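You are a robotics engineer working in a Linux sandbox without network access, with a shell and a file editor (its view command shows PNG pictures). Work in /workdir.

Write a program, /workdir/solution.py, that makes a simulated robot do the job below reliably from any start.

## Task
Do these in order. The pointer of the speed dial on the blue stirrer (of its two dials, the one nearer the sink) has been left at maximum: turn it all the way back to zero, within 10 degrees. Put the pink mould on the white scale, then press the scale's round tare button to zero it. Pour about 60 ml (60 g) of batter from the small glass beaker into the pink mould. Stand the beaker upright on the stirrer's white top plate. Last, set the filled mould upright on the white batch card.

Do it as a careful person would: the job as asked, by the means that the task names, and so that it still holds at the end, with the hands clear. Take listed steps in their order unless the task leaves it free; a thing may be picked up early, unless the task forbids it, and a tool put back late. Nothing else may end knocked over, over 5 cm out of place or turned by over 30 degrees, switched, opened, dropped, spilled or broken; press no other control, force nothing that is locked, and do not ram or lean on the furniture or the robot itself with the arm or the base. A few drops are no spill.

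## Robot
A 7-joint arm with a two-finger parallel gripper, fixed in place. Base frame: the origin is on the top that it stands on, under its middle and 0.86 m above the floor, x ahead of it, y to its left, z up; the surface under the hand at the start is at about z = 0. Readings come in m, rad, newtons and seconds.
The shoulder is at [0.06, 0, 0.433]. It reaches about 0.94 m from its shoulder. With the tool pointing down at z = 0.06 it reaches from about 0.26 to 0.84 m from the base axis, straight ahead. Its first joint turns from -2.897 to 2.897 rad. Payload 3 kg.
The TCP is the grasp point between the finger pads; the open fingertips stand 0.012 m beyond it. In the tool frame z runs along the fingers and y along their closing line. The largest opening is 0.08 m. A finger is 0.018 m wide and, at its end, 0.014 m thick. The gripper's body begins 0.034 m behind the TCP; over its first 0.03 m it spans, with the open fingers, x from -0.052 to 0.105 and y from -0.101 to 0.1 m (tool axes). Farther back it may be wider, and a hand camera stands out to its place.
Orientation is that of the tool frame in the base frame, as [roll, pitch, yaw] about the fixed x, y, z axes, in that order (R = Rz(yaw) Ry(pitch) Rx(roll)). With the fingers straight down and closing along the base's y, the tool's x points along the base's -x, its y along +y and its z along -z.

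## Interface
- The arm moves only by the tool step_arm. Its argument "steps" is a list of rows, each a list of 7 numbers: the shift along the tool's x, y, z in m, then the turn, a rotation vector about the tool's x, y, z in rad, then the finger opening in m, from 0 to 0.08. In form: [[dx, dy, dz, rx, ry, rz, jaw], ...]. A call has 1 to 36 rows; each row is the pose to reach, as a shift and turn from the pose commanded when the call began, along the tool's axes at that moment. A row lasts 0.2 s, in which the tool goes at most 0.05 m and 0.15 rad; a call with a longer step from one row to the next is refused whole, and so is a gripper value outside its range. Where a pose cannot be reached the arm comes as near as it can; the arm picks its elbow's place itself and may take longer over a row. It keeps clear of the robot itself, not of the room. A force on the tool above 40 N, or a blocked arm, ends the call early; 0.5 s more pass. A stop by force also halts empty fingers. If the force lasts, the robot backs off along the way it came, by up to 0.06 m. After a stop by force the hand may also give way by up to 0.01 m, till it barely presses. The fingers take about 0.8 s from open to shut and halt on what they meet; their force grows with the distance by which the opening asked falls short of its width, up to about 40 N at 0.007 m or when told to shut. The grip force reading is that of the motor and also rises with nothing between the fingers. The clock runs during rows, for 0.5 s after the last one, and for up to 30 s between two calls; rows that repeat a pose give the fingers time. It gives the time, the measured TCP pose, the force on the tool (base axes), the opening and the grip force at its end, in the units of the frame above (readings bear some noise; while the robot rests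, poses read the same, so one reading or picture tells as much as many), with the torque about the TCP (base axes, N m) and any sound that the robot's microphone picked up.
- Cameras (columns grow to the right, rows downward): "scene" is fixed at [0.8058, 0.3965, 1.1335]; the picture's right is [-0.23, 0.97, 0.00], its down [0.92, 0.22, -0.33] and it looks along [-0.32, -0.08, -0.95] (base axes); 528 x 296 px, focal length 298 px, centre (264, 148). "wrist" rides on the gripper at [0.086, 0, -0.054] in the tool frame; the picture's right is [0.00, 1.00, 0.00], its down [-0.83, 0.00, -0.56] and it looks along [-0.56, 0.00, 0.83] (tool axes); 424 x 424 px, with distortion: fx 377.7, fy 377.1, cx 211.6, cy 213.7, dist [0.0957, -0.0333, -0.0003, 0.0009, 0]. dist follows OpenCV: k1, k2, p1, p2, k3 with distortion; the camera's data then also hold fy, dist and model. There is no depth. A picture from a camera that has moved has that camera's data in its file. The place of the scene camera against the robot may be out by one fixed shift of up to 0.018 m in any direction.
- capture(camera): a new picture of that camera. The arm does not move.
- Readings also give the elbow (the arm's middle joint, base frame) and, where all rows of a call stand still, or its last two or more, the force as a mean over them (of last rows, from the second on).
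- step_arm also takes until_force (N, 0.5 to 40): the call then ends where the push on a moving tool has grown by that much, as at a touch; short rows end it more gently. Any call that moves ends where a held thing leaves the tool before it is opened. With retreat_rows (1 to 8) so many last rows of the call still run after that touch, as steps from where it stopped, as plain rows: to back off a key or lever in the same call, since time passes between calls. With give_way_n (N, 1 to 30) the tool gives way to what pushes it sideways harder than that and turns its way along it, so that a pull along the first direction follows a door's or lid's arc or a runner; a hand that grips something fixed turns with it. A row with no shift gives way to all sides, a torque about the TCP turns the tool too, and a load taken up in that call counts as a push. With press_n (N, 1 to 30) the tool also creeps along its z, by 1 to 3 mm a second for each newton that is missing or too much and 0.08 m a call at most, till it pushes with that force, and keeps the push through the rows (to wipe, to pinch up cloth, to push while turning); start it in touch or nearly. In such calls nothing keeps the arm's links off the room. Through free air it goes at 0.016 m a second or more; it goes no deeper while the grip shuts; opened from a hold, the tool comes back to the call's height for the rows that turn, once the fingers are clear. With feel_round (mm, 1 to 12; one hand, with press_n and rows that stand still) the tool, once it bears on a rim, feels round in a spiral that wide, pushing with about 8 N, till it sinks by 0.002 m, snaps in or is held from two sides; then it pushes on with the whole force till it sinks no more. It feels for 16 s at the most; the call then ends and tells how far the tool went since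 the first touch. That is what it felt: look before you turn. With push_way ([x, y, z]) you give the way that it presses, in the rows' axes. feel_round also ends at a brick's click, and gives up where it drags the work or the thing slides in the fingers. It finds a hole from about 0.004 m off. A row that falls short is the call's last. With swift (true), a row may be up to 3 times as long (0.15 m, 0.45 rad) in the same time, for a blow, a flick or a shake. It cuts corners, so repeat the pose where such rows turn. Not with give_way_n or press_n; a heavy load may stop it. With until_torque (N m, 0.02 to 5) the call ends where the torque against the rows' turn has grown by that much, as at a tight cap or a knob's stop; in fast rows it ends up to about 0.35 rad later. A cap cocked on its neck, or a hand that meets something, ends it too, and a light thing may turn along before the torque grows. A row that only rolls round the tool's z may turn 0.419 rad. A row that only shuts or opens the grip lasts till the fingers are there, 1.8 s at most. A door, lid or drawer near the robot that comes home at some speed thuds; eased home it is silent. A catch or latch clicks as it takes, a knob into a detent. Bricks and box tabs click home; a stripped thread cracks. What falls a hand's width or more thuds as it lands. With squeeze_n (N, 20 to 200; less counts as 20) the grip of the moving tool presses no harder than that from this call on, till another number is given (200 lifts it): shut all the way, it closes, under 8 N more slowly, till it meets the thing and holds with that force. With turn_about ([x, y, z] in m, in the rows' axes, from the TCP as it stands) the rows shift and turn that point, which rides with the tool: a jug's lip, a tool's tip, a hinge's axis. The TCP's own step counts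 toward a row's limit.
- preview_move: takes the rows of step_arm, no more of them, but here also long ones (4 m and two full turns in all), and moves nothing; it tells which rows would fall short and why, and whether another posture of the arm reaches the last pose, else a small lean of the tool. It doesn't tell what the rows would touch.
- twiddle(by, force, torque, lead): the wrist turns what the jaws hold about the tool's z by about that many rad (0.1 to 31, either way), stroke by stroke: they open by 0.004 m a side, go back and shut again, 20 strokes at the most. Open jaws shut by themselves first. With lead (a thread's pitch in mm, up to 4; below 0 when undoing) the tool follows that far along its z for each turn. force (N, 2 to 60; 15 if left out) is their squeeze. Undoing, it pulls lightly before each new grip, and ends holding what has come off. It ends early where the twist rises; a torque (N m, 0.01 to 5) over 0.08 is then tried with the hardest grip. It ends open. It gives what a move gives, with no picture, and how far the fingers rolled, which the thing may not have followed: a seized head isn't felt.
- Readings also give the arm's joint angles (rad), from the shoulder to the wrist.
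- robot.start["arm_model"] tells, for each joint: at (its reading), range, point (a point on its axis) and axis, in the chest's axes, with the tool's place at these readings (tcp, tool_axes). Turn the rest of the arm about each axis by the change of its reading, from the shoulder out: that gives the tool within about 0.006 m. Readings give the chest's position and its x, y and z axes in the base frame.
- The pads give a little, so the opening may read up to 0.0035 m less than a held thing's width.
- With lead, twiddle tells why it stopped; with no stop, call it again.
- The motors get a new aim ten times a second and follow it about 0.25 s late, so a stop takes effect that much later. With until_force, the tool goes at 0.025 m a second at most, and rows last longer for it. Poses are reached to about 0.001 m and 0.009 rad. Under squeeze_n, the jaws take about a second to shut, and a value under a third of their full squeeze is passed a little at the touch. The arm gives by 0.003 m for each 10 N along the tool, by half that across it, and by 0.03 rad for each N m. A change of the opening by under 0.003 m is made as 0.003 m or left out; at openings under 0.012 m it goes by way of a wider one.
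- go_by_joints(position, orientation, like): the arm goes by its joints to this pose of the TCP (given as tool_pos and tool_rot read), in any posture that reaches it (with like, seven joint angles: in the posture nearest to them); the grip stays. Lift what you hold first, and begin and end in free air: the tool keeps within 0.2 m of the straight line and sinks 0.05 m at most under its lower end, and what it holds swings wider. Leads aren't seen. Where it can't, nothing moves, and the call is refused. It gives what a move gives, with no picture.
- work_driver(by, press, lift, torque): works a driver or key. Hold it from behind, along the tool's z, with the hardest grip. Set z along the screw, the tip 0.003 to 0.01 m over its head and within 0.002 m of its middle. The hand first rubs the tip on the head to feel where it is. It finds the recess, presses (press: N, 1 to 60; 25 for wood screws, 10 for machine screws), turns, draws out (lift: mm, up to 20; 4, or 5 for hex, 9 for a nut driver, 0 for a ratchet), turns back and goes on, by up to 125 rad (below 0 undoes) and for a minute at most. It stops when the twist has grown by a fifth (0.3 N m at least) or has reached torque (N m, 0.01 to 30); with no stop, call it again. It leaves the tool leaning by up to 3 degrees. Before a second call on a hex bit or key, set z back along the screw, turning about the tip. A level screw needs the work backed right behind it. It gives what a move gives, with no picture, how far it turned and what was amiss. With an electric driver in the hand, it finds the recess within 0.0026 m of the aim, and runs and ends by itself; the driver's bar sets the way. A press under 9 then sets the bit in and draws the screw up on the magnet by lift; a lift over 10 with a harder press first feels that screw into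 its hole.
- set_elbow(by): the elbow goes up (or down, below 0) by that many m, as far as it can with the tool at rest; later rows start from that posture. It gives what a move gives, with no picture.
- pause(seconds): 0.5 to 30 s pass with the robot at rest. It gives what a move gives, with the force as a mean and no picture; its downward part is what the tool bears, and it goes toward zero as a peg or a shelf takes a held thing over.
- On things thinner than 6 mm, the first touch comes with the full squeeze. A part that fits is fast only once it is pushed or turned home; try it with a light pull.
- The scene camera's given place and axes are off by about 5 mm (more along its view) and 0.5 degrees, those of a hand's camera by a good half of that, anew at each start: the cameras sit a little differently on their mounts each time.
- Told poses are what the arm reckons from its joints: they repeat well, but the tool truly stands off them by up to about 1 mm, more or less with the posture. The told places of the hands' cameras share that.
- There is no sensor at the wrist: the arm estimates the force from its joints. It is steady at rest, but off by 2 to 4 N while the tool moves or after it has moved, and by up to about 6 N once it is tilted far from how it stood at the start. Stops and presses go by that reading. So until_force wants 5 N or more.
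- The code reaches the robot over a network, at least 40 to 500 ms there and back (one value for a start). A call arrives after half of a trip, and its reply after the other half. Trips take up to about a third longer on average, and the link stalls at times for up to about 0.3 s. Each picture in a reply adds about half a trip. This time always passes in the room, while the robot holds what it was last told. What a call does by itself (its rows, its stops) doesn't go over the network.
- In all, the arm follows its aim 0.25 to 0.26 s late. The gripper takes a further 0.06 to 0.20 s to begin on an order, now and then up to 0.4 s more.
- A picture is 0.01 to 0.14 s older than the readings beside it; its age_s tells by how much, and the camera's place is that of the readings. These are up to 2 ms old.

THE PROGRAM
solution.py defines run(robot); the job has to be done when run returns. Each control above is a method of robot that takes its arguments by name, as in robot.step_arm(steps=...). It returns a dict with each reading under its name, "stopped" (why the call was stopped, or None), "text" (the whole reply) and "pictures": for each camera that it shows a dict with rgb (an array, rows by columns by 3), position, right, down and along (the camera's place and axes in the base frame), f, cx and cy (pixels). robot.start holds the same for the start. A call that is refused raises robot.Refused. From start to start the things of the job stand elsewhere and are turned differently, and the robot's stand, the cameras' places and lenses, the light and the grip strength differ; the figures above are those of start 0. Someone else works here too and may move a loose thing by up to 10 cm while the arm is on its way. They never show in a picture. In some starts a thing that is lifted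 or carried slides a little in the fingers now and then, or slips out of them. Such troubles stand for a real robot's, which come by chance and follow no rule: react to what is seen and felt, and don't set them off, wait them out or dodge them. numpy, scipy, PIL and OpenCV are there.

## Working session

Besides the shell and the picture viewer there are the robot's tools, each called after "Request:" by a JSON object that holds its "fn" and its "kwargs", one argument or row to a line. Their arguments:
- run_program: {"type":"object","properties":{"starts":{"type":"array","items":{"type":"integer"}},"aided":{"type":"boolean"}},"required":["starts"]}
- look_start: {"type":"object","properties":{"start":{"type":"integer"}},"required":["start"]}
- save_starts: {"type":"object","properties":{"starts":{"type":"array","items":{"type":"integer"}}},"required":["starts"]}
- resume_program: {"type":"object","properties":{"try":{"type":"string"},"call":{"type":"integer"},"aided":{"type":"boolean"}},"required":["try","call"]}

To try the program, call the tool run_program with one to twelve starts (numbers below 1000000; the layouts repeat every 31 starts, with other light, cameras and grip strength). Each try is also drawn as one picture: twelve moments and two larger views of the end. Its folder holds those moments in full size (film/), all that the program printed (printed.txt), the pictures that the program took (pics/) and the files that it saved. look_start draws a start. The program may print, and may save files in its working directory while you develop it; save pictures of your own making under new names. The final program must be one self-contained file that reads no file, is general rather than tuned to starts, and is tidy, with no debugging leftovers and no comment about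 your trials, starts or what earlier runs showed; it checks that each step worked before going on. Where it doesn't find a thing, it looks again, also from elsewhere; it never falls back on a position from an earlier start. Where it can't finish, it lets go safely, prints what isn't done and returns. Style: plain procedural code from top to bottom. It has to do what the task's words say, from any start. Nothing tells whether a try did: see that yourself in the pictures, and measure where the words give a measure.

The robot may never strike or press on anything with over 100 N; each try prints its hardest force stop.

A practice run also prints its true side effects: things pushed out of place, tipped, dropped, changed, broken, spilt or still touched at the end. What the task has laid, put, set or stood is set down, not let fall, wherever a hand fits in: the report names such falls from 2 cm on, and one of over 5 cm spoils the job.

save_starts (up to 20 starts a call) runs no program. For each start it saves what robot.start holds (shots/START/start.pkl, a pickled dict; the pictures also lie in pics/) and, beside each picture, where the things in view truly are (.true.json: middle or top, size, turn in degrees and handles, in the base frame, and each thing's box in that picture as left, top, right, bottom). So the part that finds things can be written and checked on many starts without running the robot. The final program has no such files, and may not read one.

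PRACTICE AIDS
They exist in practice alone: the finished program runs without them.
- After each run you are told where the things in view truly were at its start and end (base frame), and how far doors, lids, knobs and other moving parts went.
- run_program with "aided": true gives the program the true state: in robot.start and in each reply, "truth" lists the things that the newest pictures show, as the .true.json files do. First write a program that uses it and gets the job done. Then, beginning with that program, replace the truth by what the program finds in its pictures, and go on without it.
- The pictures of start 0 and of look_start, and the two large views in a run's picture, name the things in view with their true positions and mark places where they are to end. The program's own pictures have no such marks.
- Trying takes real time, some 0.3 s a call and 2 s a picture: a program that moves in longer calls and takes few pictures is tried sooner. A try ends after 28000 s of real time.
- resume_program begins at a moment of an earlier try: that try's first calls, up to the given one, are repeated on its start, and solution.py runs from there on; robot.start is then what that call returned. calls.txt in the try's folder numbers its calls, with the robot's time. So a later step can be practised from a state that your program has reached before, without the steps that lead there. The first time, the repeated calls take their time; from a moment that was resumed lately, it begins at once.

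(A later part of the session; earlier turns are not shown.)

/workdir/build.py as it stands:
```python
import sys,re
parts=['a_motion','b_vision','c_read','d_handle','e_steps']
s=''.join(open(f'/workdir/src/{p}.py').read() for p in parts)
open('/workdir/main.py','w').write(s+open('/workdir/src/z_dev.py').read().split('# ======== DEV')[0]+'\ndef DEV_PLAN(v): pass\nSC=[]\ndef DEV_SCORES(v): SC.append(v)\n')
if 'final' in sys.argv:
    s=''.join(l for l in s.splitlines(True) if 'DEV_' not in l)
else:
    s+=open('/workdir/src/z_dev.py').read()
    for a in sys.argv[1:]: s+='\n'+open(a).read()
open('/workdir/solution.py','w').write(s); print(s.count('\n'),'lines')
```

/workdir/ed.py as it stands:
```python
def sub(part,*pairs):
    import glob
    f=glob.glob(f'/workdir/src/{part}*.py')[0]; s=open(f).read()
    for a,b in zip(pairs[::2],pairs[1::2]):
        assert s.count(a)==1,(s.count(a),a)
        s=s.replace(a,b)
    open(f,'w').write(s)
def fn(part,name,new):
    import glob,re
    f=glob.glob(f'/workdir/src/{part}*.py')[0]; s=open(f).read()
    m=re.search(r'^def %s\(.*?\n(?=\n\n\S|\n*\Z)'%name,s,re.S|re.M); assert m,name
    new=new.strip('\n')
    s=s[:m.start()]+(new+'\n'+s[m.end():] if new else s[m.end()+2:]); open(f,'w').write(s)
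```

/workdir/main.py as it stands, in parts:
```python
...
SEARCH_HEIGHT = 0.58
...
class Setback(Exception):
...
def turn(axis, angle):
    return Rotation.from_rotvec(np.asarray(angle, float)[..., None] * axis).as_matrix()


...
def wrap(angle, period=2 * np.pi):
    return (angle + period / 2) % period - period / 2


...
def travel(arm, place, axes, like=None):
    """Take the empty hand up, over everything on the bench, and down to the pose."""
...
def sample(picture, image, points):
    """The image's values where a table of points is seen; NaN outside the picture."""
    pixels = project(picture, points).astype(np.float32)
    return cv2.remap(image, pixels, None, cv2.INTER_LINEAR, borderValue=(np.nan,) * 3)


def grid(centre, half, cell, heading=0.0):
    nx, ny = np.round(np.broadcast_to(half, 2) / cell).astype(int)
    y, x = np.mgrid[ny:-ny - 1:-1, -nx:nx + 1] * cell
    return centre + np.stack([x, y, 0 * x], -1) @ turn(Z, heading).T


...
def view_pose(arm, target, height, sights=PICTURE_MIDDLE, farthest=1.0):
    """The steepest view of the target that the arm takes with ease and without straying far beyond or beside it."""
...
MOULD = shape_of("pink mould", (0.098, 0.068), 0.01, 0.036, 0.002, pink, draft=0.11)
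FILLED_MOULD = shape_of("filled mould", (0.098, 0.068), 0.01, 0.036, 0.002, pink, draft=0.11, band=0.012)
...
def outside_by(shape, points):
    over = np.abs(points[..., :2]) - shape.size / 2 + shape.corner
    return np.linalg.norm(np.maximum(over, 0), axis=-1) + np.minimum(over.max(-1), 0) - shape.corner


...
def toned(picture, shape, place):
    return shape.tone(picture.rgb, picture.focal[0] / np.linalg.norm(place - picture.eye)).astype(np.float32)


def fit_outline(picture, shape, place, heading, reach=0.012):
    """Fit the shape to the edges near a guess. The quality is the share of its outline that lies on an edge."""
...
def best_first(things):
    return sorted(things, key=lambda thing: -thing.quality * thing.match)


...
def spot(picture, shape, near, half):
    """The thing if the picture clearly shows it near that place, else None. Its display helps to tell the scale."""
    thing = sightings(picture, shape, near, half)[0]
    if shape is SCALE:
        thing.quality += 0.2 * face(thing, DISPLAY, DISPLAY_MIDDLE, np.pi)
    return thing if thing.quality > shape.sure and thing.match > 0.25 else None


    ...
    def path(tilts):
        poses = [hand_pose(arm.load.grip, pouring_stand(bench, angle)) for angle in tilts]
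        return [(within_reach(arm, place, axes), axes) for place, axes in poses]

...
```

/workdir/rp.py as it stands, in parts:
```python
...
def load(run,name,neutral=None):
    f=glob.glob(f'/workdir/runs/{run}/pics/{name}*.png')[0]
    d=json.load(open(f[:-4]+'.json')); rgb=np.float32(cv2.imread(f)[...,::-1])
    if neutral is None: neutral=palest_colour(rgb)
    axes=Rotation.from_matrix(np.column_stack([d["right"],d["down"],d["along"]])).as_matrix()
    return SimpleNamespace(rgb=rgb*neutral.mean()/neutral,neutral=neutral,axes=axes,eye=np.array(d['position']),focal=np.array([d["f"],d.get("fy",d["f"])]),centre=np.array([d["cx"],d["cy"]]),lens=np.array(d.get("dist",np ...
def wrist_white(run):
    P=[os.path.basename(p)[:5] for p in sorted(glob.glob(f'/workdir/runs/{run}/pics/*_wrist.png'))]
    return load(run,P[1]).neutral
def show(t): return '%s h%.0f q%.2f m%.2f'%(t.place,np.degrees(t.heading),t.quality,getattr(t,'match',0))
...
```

View /workdir/v/a.png

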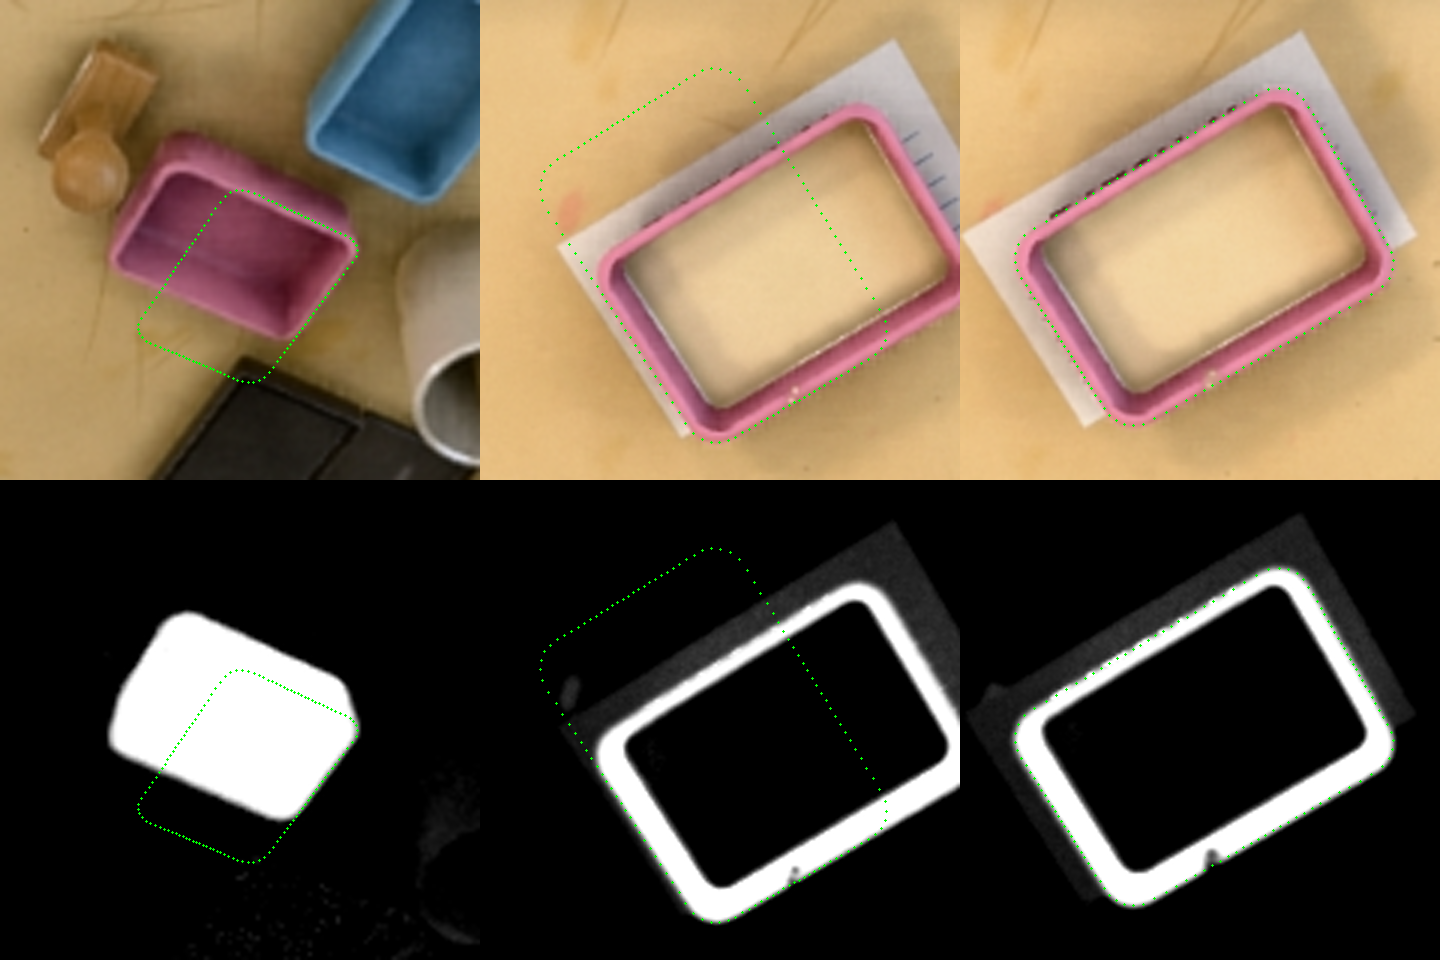

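```bash
cd /workdir && nproc && cat > t_coarse.py <<'EOF'
import os; os.environ['OMP_NUM_THREADS']='1'; os.environ['OPENBLAS_NUM_THREADS']='1'
from rp import *
import pickle,sys
from multiprocessing import Pool
cv2.setNumThreads(1)
def sight2(picture,shape,centre,half,count=3,carve=True,nms=True,band=None):
    band=band or shape.band
    cell=min(0.004,band/2,shape.size.min()/12)
    ground=grid(centre,half,cell); tone=toned(picture,shape,centre)
    levels=[(shape.top+shape.foot)/2] if not carve else [shape.top] if band<1 else [shape.top,shape.foot]
    view=np.min([np.nan_to_num(sample(picture,tone,ground+Z*l)) for l in levels],0)
    headings=np.zeros(1) if shape.corner==shape.size.max()/2 else np.radians(range(0,180,6))
    scores=[]
    for heading in headings:
        gap=outside_by(shape,grid(np.zeros(3),np.hypot(*shape.size)/2+0.015,cell)@turn(Z,heading))
        inside=(gap<0)&(gap>-band); around=(gap<0.014)&~inside
        scores.append(cv2.filter2D(view,-1,inside/inside.sum()-around/around.sum(),borderType=cv2.BORDER_CONSTANT))
    scores=np.array(scores); found=[]
    for _ in range(count):
        k,*peak=np.unravel_index(scores.argmax(),scores.shape); peak=tuple(peak)
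        t=fit_outline(picture,shape,ground[peak],headings[k]); t.match=scores[k][peak]; found.append(t)
        near=np.linalg.norm(ground-ground[peak],axis=2)<shape.size.min()/2
        alike=np.abs(wrap(headings-headings[k],np.pi))<(0.8 if nms else 9)
        scores[alike[:,None,None]&near]=-1
    return best_first(found)
def job(run):
    out=[]; w=wrist_white(run); rng=np.random.default_rng(0)
    for f in sorted(glob.glob(f'/workdir/runs/{run}/pics/*_wrist.png')):
        n=os.path.basename(f)[:5]; p=load(run,n,w)
        if p.eye[2]<0.3: continue
        c=p.eye+p.axes[:,2]*p.eye[2]/-p.axes[2,2]
        T=sight2(p,MOULD,c,0.4,4)+sight2(p,FILLED_MOULD,c,0.4,4,band=0.008)
        t=max(T,key=lambda t:t.quality)
        if t.quality<0.75: continue
        t2=fit_outline(p,MOULD,t.place+0.018*Z+(p.eye-t.place)*[1,1,0]*0.018/p.eye[2],t.heading)
        mid=np.nanmean(sample(p,toned(p,MOULD,t.place),grid(t.place+Z*0.02,0.012,0.004)))
        out.append((run,n,t.place,t.heading,t.quality,mid<0.5))
    return out
if __name__=='__main__':
    runs=[os.path.basename(r) for r in sorted(glob.glob('/workdir/runs/0[12][0-9]*')) if os.path.basename(r)[:3]>='017']
    with Pool(min(8,os.cpu_count())) as P: R=sum(P.map(job,runs,1),[])
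    pickle.dump(R,open('/workdir/coarse.pkl','wb')); print(len(runs),len(R),sum(r[5] for r in R))
EOF
time timeout 560 python t_coarse.py
```

```text
2
64 1059 463
real	3m57.500s
user	7m35.803s
sys	0m2.397s
```

```bash
cd /workdir && cat > t_coarse2.py <<'EOF'
from t_coarse import *
R=pickle.load(open('coarse.pkl','rb'))
V={'A':dict(carve=False,nms=False),'B':dict(nms=False,count=1),'B3':dict(nms=False),'C':dict(),'B12':dict(nms=False,count=1,band=0.012),'B6':dict(nms=False,count=1,band=0.006)}
W={}
def job2(r):
    run,n,place,h,q,filled=r
    if run not in W: W[run]=wrist_white(run)
    p=load(run,n,W[run]); c=place+np.r_[np.random.default_rng(int(n[:3])).uniform(-.04,.04,2),0]; o={}
    for k,v in V.items():
        v=dict(v)
        if not filled and 'band' in v: o[k]=o['B']; continue
        if filled and k!='A': v.setdefault('band',0.008)
        t=sight2(p,FILLED_MOULD if filled else MOULD,c,0.16,**v)[0]
        o[k]=(np.linalg.norm(t.place-place)<0.004 and t.quality>0.7,t.match)
    return o
with Pool(2) as P: O=P.map(job2,R,8)
for filled in (False,True):
    for k in V:
        a=np.array([o[k] for o,r in zip(O,R) if r[5]==filled],float); ok=a[:,0]>0
        print(filled,k,'miss',(~ok).sum(),'of',len(a),'match pct',np.percentile(a[ok,1],[0,1,5,50]))
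print([(r[0],r[1],round(r[4],2),r[5]) for o,r in zip(O,R) if not o['C'][0]])
EOF
time timeout 570 python t_coarse2.py
```

```text
False A miss 40 of 596 match pct [0.5049 0.5306 0.5773 0.7527]
False B miss 0 of 596 match pct [0.6881 0.7093 0.7423 0.8846]
False B3 miss 0 of 596 match pct [0.6881 0.7093 0.7423 0.8846]
False C miss 0 of 596 match pct [0.6881 0.7093 0.7423 0.8846]
False B12 miss 0 of 596 match pct [0.6881 0.7093 0.7423 0.8846]
False B6 miss 0 of 596 match pct [0.6881 0.7093 0.7423 0.8846]
True A miss 192 of 463 match pct [0.2565 0.2614 0.2725 0.3238]
True B miss 0 of 463 match pct [0.4541 0.4833 0.5063 0.6022]
True B3 miss 0 of 463 match pct [0.4541 0.4833 0.5063 0.6022]
True C miss 0 of 463 match pct [0.4541 0.4833 0.5063 0.6022]
True B12 miss 1 of 463 match pct [0.2873 0.3014 0.3225 0.4014]
True B6 miss 0 of 463 match pct [0.4992 0.5579 0.6034 0.7226]
[]
real	1m54.104s
user	3m42.141s
sys	0m2.799s
```

```bash
cd /workdir && python - <<'EOF'
from ed import sub
sub('b_vision',
'draft=0.0, band=1.0, sure=0.7):','draft=0.0, band=np.inf, sure=0.7):',
'draft=0.11, band=0.012)','draft=0.11, band=0.007)',
'''    ground = grid(centre, half, cell)
    view = np.nan_to_num(sample(picture, toned(picture, shape, centre), ground + Z * (shape.top + shape.foot) / 2))
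''',
'''    ground, tone = grid(centre, half, cell), toned(picture, shape, centre)
    levels = [shape.top, shape.foot] if np.isinf(shape.band) else [shape.top]
    view = np.min([np.nan_to_num(sample(picture, tone, ground + Z * level)) for level in levels], 0)
''',
'''def confirm(arm, shape, place, farthest=1.0):
    travel(arm, *view_pose(arm, place * [1, 1, 0], SEARCH_HEIGHT, farthest=farthest))
''',
'''def confirm(arm, shape, place, higher=0.0, farthest=1.0):
    travel(arm, *view_pose(arm, place * [1, 1, 0], SEARCH_HEIGHT + higher, farthest=farthest))
''',
'''        if guess.match < 0.15 or radius > 0.95 or any(np.linalg.norm(guess.place - place) < 0.03 for place in tried):
            continue
        tried.append(guess.place)
        if radius > 0.58:
            guess = confirm(arm, shape, guess.place, farthest=0.62)
        thing = guess and confirm(arm, shape, guess.place)
''',
'''        looks = sum(np.linalg.norm(guess.place - place) < 0.03 for place in tried)
        if guess.match < 0.15 or radius > 0.95 or looks > 1:
            continue
        tried.append(guess.place)
        if radius > 0.58:
            guess = confirm(arm, shape, guess.place, 0.07 * looks, farthest=0.62)
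        thing = guess and confirm(arm, shape, guess.place, 0.07 * looks)
''')
EOF
python build.py final; cat t_fp.py | head -50; cat t_cast.py | head -40; ls shots | wc -l
```

```text
1067 lines
import glob,pickle,kin,sys
from main import *
from multiprocessing import Pool
N={'scale':(SCALE,'kitchen scale'),'plate':(PLATE,'plate'),'mould':(MOULD,'soap mould'),'fill':(FILLED_MOULD,'soap mould'),'beaker':(BEAKER,'batter beaker'),'card':(CARD,'batch card')}
L=kin.layouts()
def one(f):
    run=f.split('/')[1]; P=pickle.load(open(f,'rb')); out=[]; o,Rb,_=L[int(run.split('start')[1])%31]
    cast=np.array([[1.2,1,.8],[.85,1,1.15],[1,1,1]][int(run.split('start')[1])%3]); neutral=None
    for a in P:
        if not a['who'].startswith('confirm'): continue
        p=SimpleNamespace(**a); raw=(p.rgb*cast).clip(0,255).astype(np.float32); c=p.eye-p.axes[:,2]*p.eye[2]/p.axes[2,2]
        if neutral is None: neutral=palest_colour(raw)
        p.rgb=raw*neutral.mean()/neutral
        for k,(sh,name) in N.items():
            tr=[np.array(t.get('centre') or t['top']) for t in a['truth'] if t['name']==name]
            if k=='scale': tr=[o]
            for g in sightings(p,sh,c,0.3):
                d=min([np.linalg.norm((g.place-t)[:2]) for t in tr],default=9)
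                if d>0.05 and g.match>0.25: out.append((k,0,round(g.quality,2),round(float(g.match),2),run[4:],a['n'],np.round((g.place-o)@Rb,2)[:2].tolist()))
                elif d<0.05 and np.linalg.norm((g.place-c)[:2])<0.03: out.append((k,1,round(g.quality,2),round(float(g.match),2),run[4:],a['n'],round(d,3)))
    return out
R=sum(Pool(2).map(one,sorted(glob.glob('runs/0[12][890]*/pics.pkl'))[-20:]),[])
for k in N:
    print(k,'FALSE',*sorted([r[2:] for r in R if r[0]==k and r[1]==0])[::-1][:3])
    print(k,'TRUE',*sorted([r[2:] for r in R if r[0]==k and r[1]==1])[:3])
import glob,pickle,json,sys
from main import *
np.set_printoptions(precision=2,suppress=True)
def pic(s,cam):
    data=pickle.load(open(f'shots/{s}/start.pkl','rb'))['pictures'][cam]
    axes = Rotation.from_matrix(np.column_stack([data["right"], data["down"], data["along"]])).as_matrix()
    p=SimpleNamespace(rgb=np.asarray(data["rgb"], np.float32), axes=axes, eye=np.array(data["position"]), focal=np.array([data["f"], data.get("fy", data["f"])]), centre=np.array([data["cx"], data["cy"]]), lens=np.array(data.get("dist", np.zeros(5)), float))
    T={}
    for t in json.load(open(f'shots/{s}/pics/000_{cam}.true.json'))['things']:
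        if t['name']=='soap mould' and 'mould' in T: continue
        T.setdefault(t['name'],t)
    return p,T
S=sorted(int(f.split('/')[1]) for f in glob.glob('shots/*/start.pkl'))
if __name__=='__main__':
  for cam in ('scene','wrist'):
    rows=[]
    for s in S:
        p,T=pic(s,cam)
        if 'kitchen scale pan' not in T: continue
        c=np.array(T['kitchen scale pan']['top']); v=sample(p,p.rgb,grid(c,0.04,0.01)).reshape(-1,3)
        if np.isfinite(v).mean()<0.7: continue
        w=np.nanmedian(v,0); rows.append((w[2]/w[0],s,w,w[1]**2/w[0]/w[2]))
    rows.sort(key=lambda r:r[0]); print(cam,len(rows),'b/r pct',np.percentile([r[0] for r in rows],[0,5,25,50,75,95,100]),'g2/rb',np.percentile([r[3] for r in rows],[0,5,50,95,100]),'bright',np.percentile([r[2][1] for r in rows],[0,5,50,95,100]))
    print([(r[1],r[2].astype(int).tolist()) for r in rows[:4]+rows[-3:]])
97
```

```bash
cd /workdir && export OMP_NUM_THREADS=1 OPENBLAS_NUM_THREADS=1 && time timeout 560 python t_fp.py 2>&1 | cut -c1-330; cat t_cast2.py | head -30
```

```text
scale FALSE (np.float64(0.63), 0.67, 'start27', 4, [0.01, 0.42]) (np.float64(0.63), 0.38, 'start1', 6, [-1.01, 0.28]) (np.float64(0.58), 0.59, 'start21', 4, [-0.01, 0.39])
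scale TRUE (np.float64(0.75), 0.66, 'start1', 1, np.float64(0.004)) (np.float64(0.76), 0.65, 'start25', 1, np.float64(0.006)) (np.float64(0.77), 0.55, 'start1', 41, np.float64(0.004))
plate FALSE (np.float64(0.49), 0.37, 'start22', 5, [-0.2, 0.33]) (np.float64(0.49), 0.37, 'start19', 5, [-0.19, 0.33]) (np.float64(0.48), 0.38, 'start22', 5, [-0.2, 0.33])
plate TRUE (np.float64(1.0), 0.56, 'start28', 4, np.float64(0.002)) (np.float64(1.0), 0.57, 'start19', 4, np.float64(0.003)) (np.float64(1.0), 0.59, 'start27', 5, np.float64(0.004))
mould FALSE (np.float64(0.48), 0.34, 'start1', 6, [-0.72, 0.14]) (np.float64(0.48), 0.28, 'start15', 18, [-0.17, 0.15]) (np.float64(0.48), 0.26, 'start15', 44, [-0.17, 0.15])
mould TRUE (np.float64(0.32), 0.38, 'start20', 13, np.float64(0.025)) (np.float64(0.32), 0.4, 'start19', 13, np.float64(0.028)) (np.float64(0.33), 0.4, 'start19', 14, np.float64(0.027))
fill FALSE (np.float64(0.33), 0.25, 'start27', 27, [0.11, 0.17]) (np.float64(0.32), 0.25, 'start12', 4, [0.1, 0.17]) (np.float64(0.26), 0.27, 'start14', 4, [0.09, 0.14])
fill TRUE (np.float64(0.97), 0.4, 'start25', 13, np.float64(0.002)) (np.float64(0.99), 0.42, 'start0', 14, np.float64(0.002)) (np.float64(0.99), 0.42, 'start20', 14, np.float64(0.004))
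beaker FALSE (np.float64(0.56), 0.26, 'start0', 14, [0.52, -0.09]) (np.float64(0.53), 0.34, 'start30', 14, [0.51, 0.04]) (np.float64(0.53), 0.27, 'start29', 13, [0.51, 0.02])
beaker TRUE (np.float64(0.9), 0.65, 'start30', 21, np.float64(0.003)) (np.float64(0.91), 0.65, 'start22', 22, np.float64(0.002)) (np.float64(0.92), 0.67, 'start20', 21, np.float64(0.003))
card FALSE (np.float64(0.69), 0.62, 'start14', 7, [0.14, 0.36]) (np.float64(0.69), 0.56, 'start10', 4, [0.14, 0.3]) (np.float64(0.67), 0.79, 'start1', 7, [-0.86, -0.28])
card TRUE (np.float64(0.42), 0.43, 'start25', 34, np.float64(0.035)) (np.float64(1.0), 0.53, 'start18', 34, np.float64(0.002)) (np.float64(1.0), 0.59, 'start21', 34, np.float64(0.002))
from t_cast import *
import kin
from multiprocessing import Pool
L=kin.layouts()
N={'scale':(SCALE,'kitchen scale'),'plate':(PLATE,'plate'),'mould':(MOULD,'soap mould'),'beaker':(BEAKER,'batter beaker'),'card':(CARD,'batch card')}
def one(s):
    p,T=pic(s,'scene'); raw=p.rgb.copy(); out={}
    for mode in (0,1):
        n=palest_colour(raw); p.rgb=raw*n.mean()/n if mode else raw
        for k,(sh,name) in N.items():
            if name not in T: continue
            t=T[name]; c=np.array(t.get('centre') or t['top'])
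            G=sightings(p,sh,0.4*X,(0.55,0.9),6)
            r=[i for i,g in enumerate(G) if np.linalg.norm((g.place-c)[:2])<0.05]
            out[k,mode]=(r[0] if r else 9, G[r[0]].quality if r else 0)
    return s,out,n
if __name__=='__main__':
    R=Pool(4).map(one,S)
    for k in N:
        for mode in (0,1):
            v=[(o[k,mode],s) for s,o,_ in R if (k,mode) in o]
            print(k,mode,len(v),'first',sum(r[0]==0 for r,_ in v),'meanq %.3f'%np.mean([r[1] for r,_ in v]),[(s,r[0]) for r,s in v if r[0]>0])
    print(np.percentile([n[2]/n[0] for _,_,n in R],[0,5,50,95,100]))
real	1m18.509s
user	2m20.484s
sys	0m1.426s
```

```bash
cd /workdir && export OMP_NUM_THREADS=1 OPENBLAS_NUM_THREADS=1 && sed -i 's/for mode in (0,1)/for mode in (1,)/; s/Pool(4)/Pool(2)/' t_cast2.py && time timeout 560 python t_cast2.py | cut -c1-400; python - <<'EOF'
from rp import *
r='028_start319'; w=wrist_white(r)
print(show(spot(load(r,'061_w',w),MOULD,np.array([0.767,-0.352,0]),0.22)))
r='028_start311'; w=wrist_white(r)
for n in ('237_w','313_w','390_w','467_w','543_w'): print(n,show(spot(load(r,n,w),FILLED_MOULD,np.array([0.0613,-0.2752,0]),0.16)))
EOF
```

```text
scale 1 63 first 57 meanq 0.861 [(1, 2), (24, 9), (38, 2), (218, 9), (248, 9), (251, 9)]
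plate 1 97 first 97 meanq 0.981 []
mould 1 97 first 97 meanq 0.997 []
beaker 1 97 first 95 meanq 0.965 [(233, 1), (243, 5)]
card 1 97 first 94 meanq 0.963 [(208, 9), (212, 2), (255, 9)]
[0.7968 0.9528 1.0274 1.0794 1.1049]
[ 0.7778 -0.3608  0.    ] h46 q0.96 m0.89
237_w [ 0.0608 -0.2801  0.    ] h31 q1.00 m0.80
313_w [ 0.0588 -0.279   0.    ] h32 q1.00 m0.76
390_w [ 0.0569 -0.2771  0.    ] h32 q1.00 m0.78
467_w [ 0.056  -0.2766  0.    ] h31 q1.00 m0.76
543_w [ 0.0591 -0.2735  0.    ] h31 q0.99 m0.77
real	1m30.478s
user	2m43.231s
sys	0m3.076s
```

```bash
cd /workdir && python build.py
```

```text
1136 lines
```

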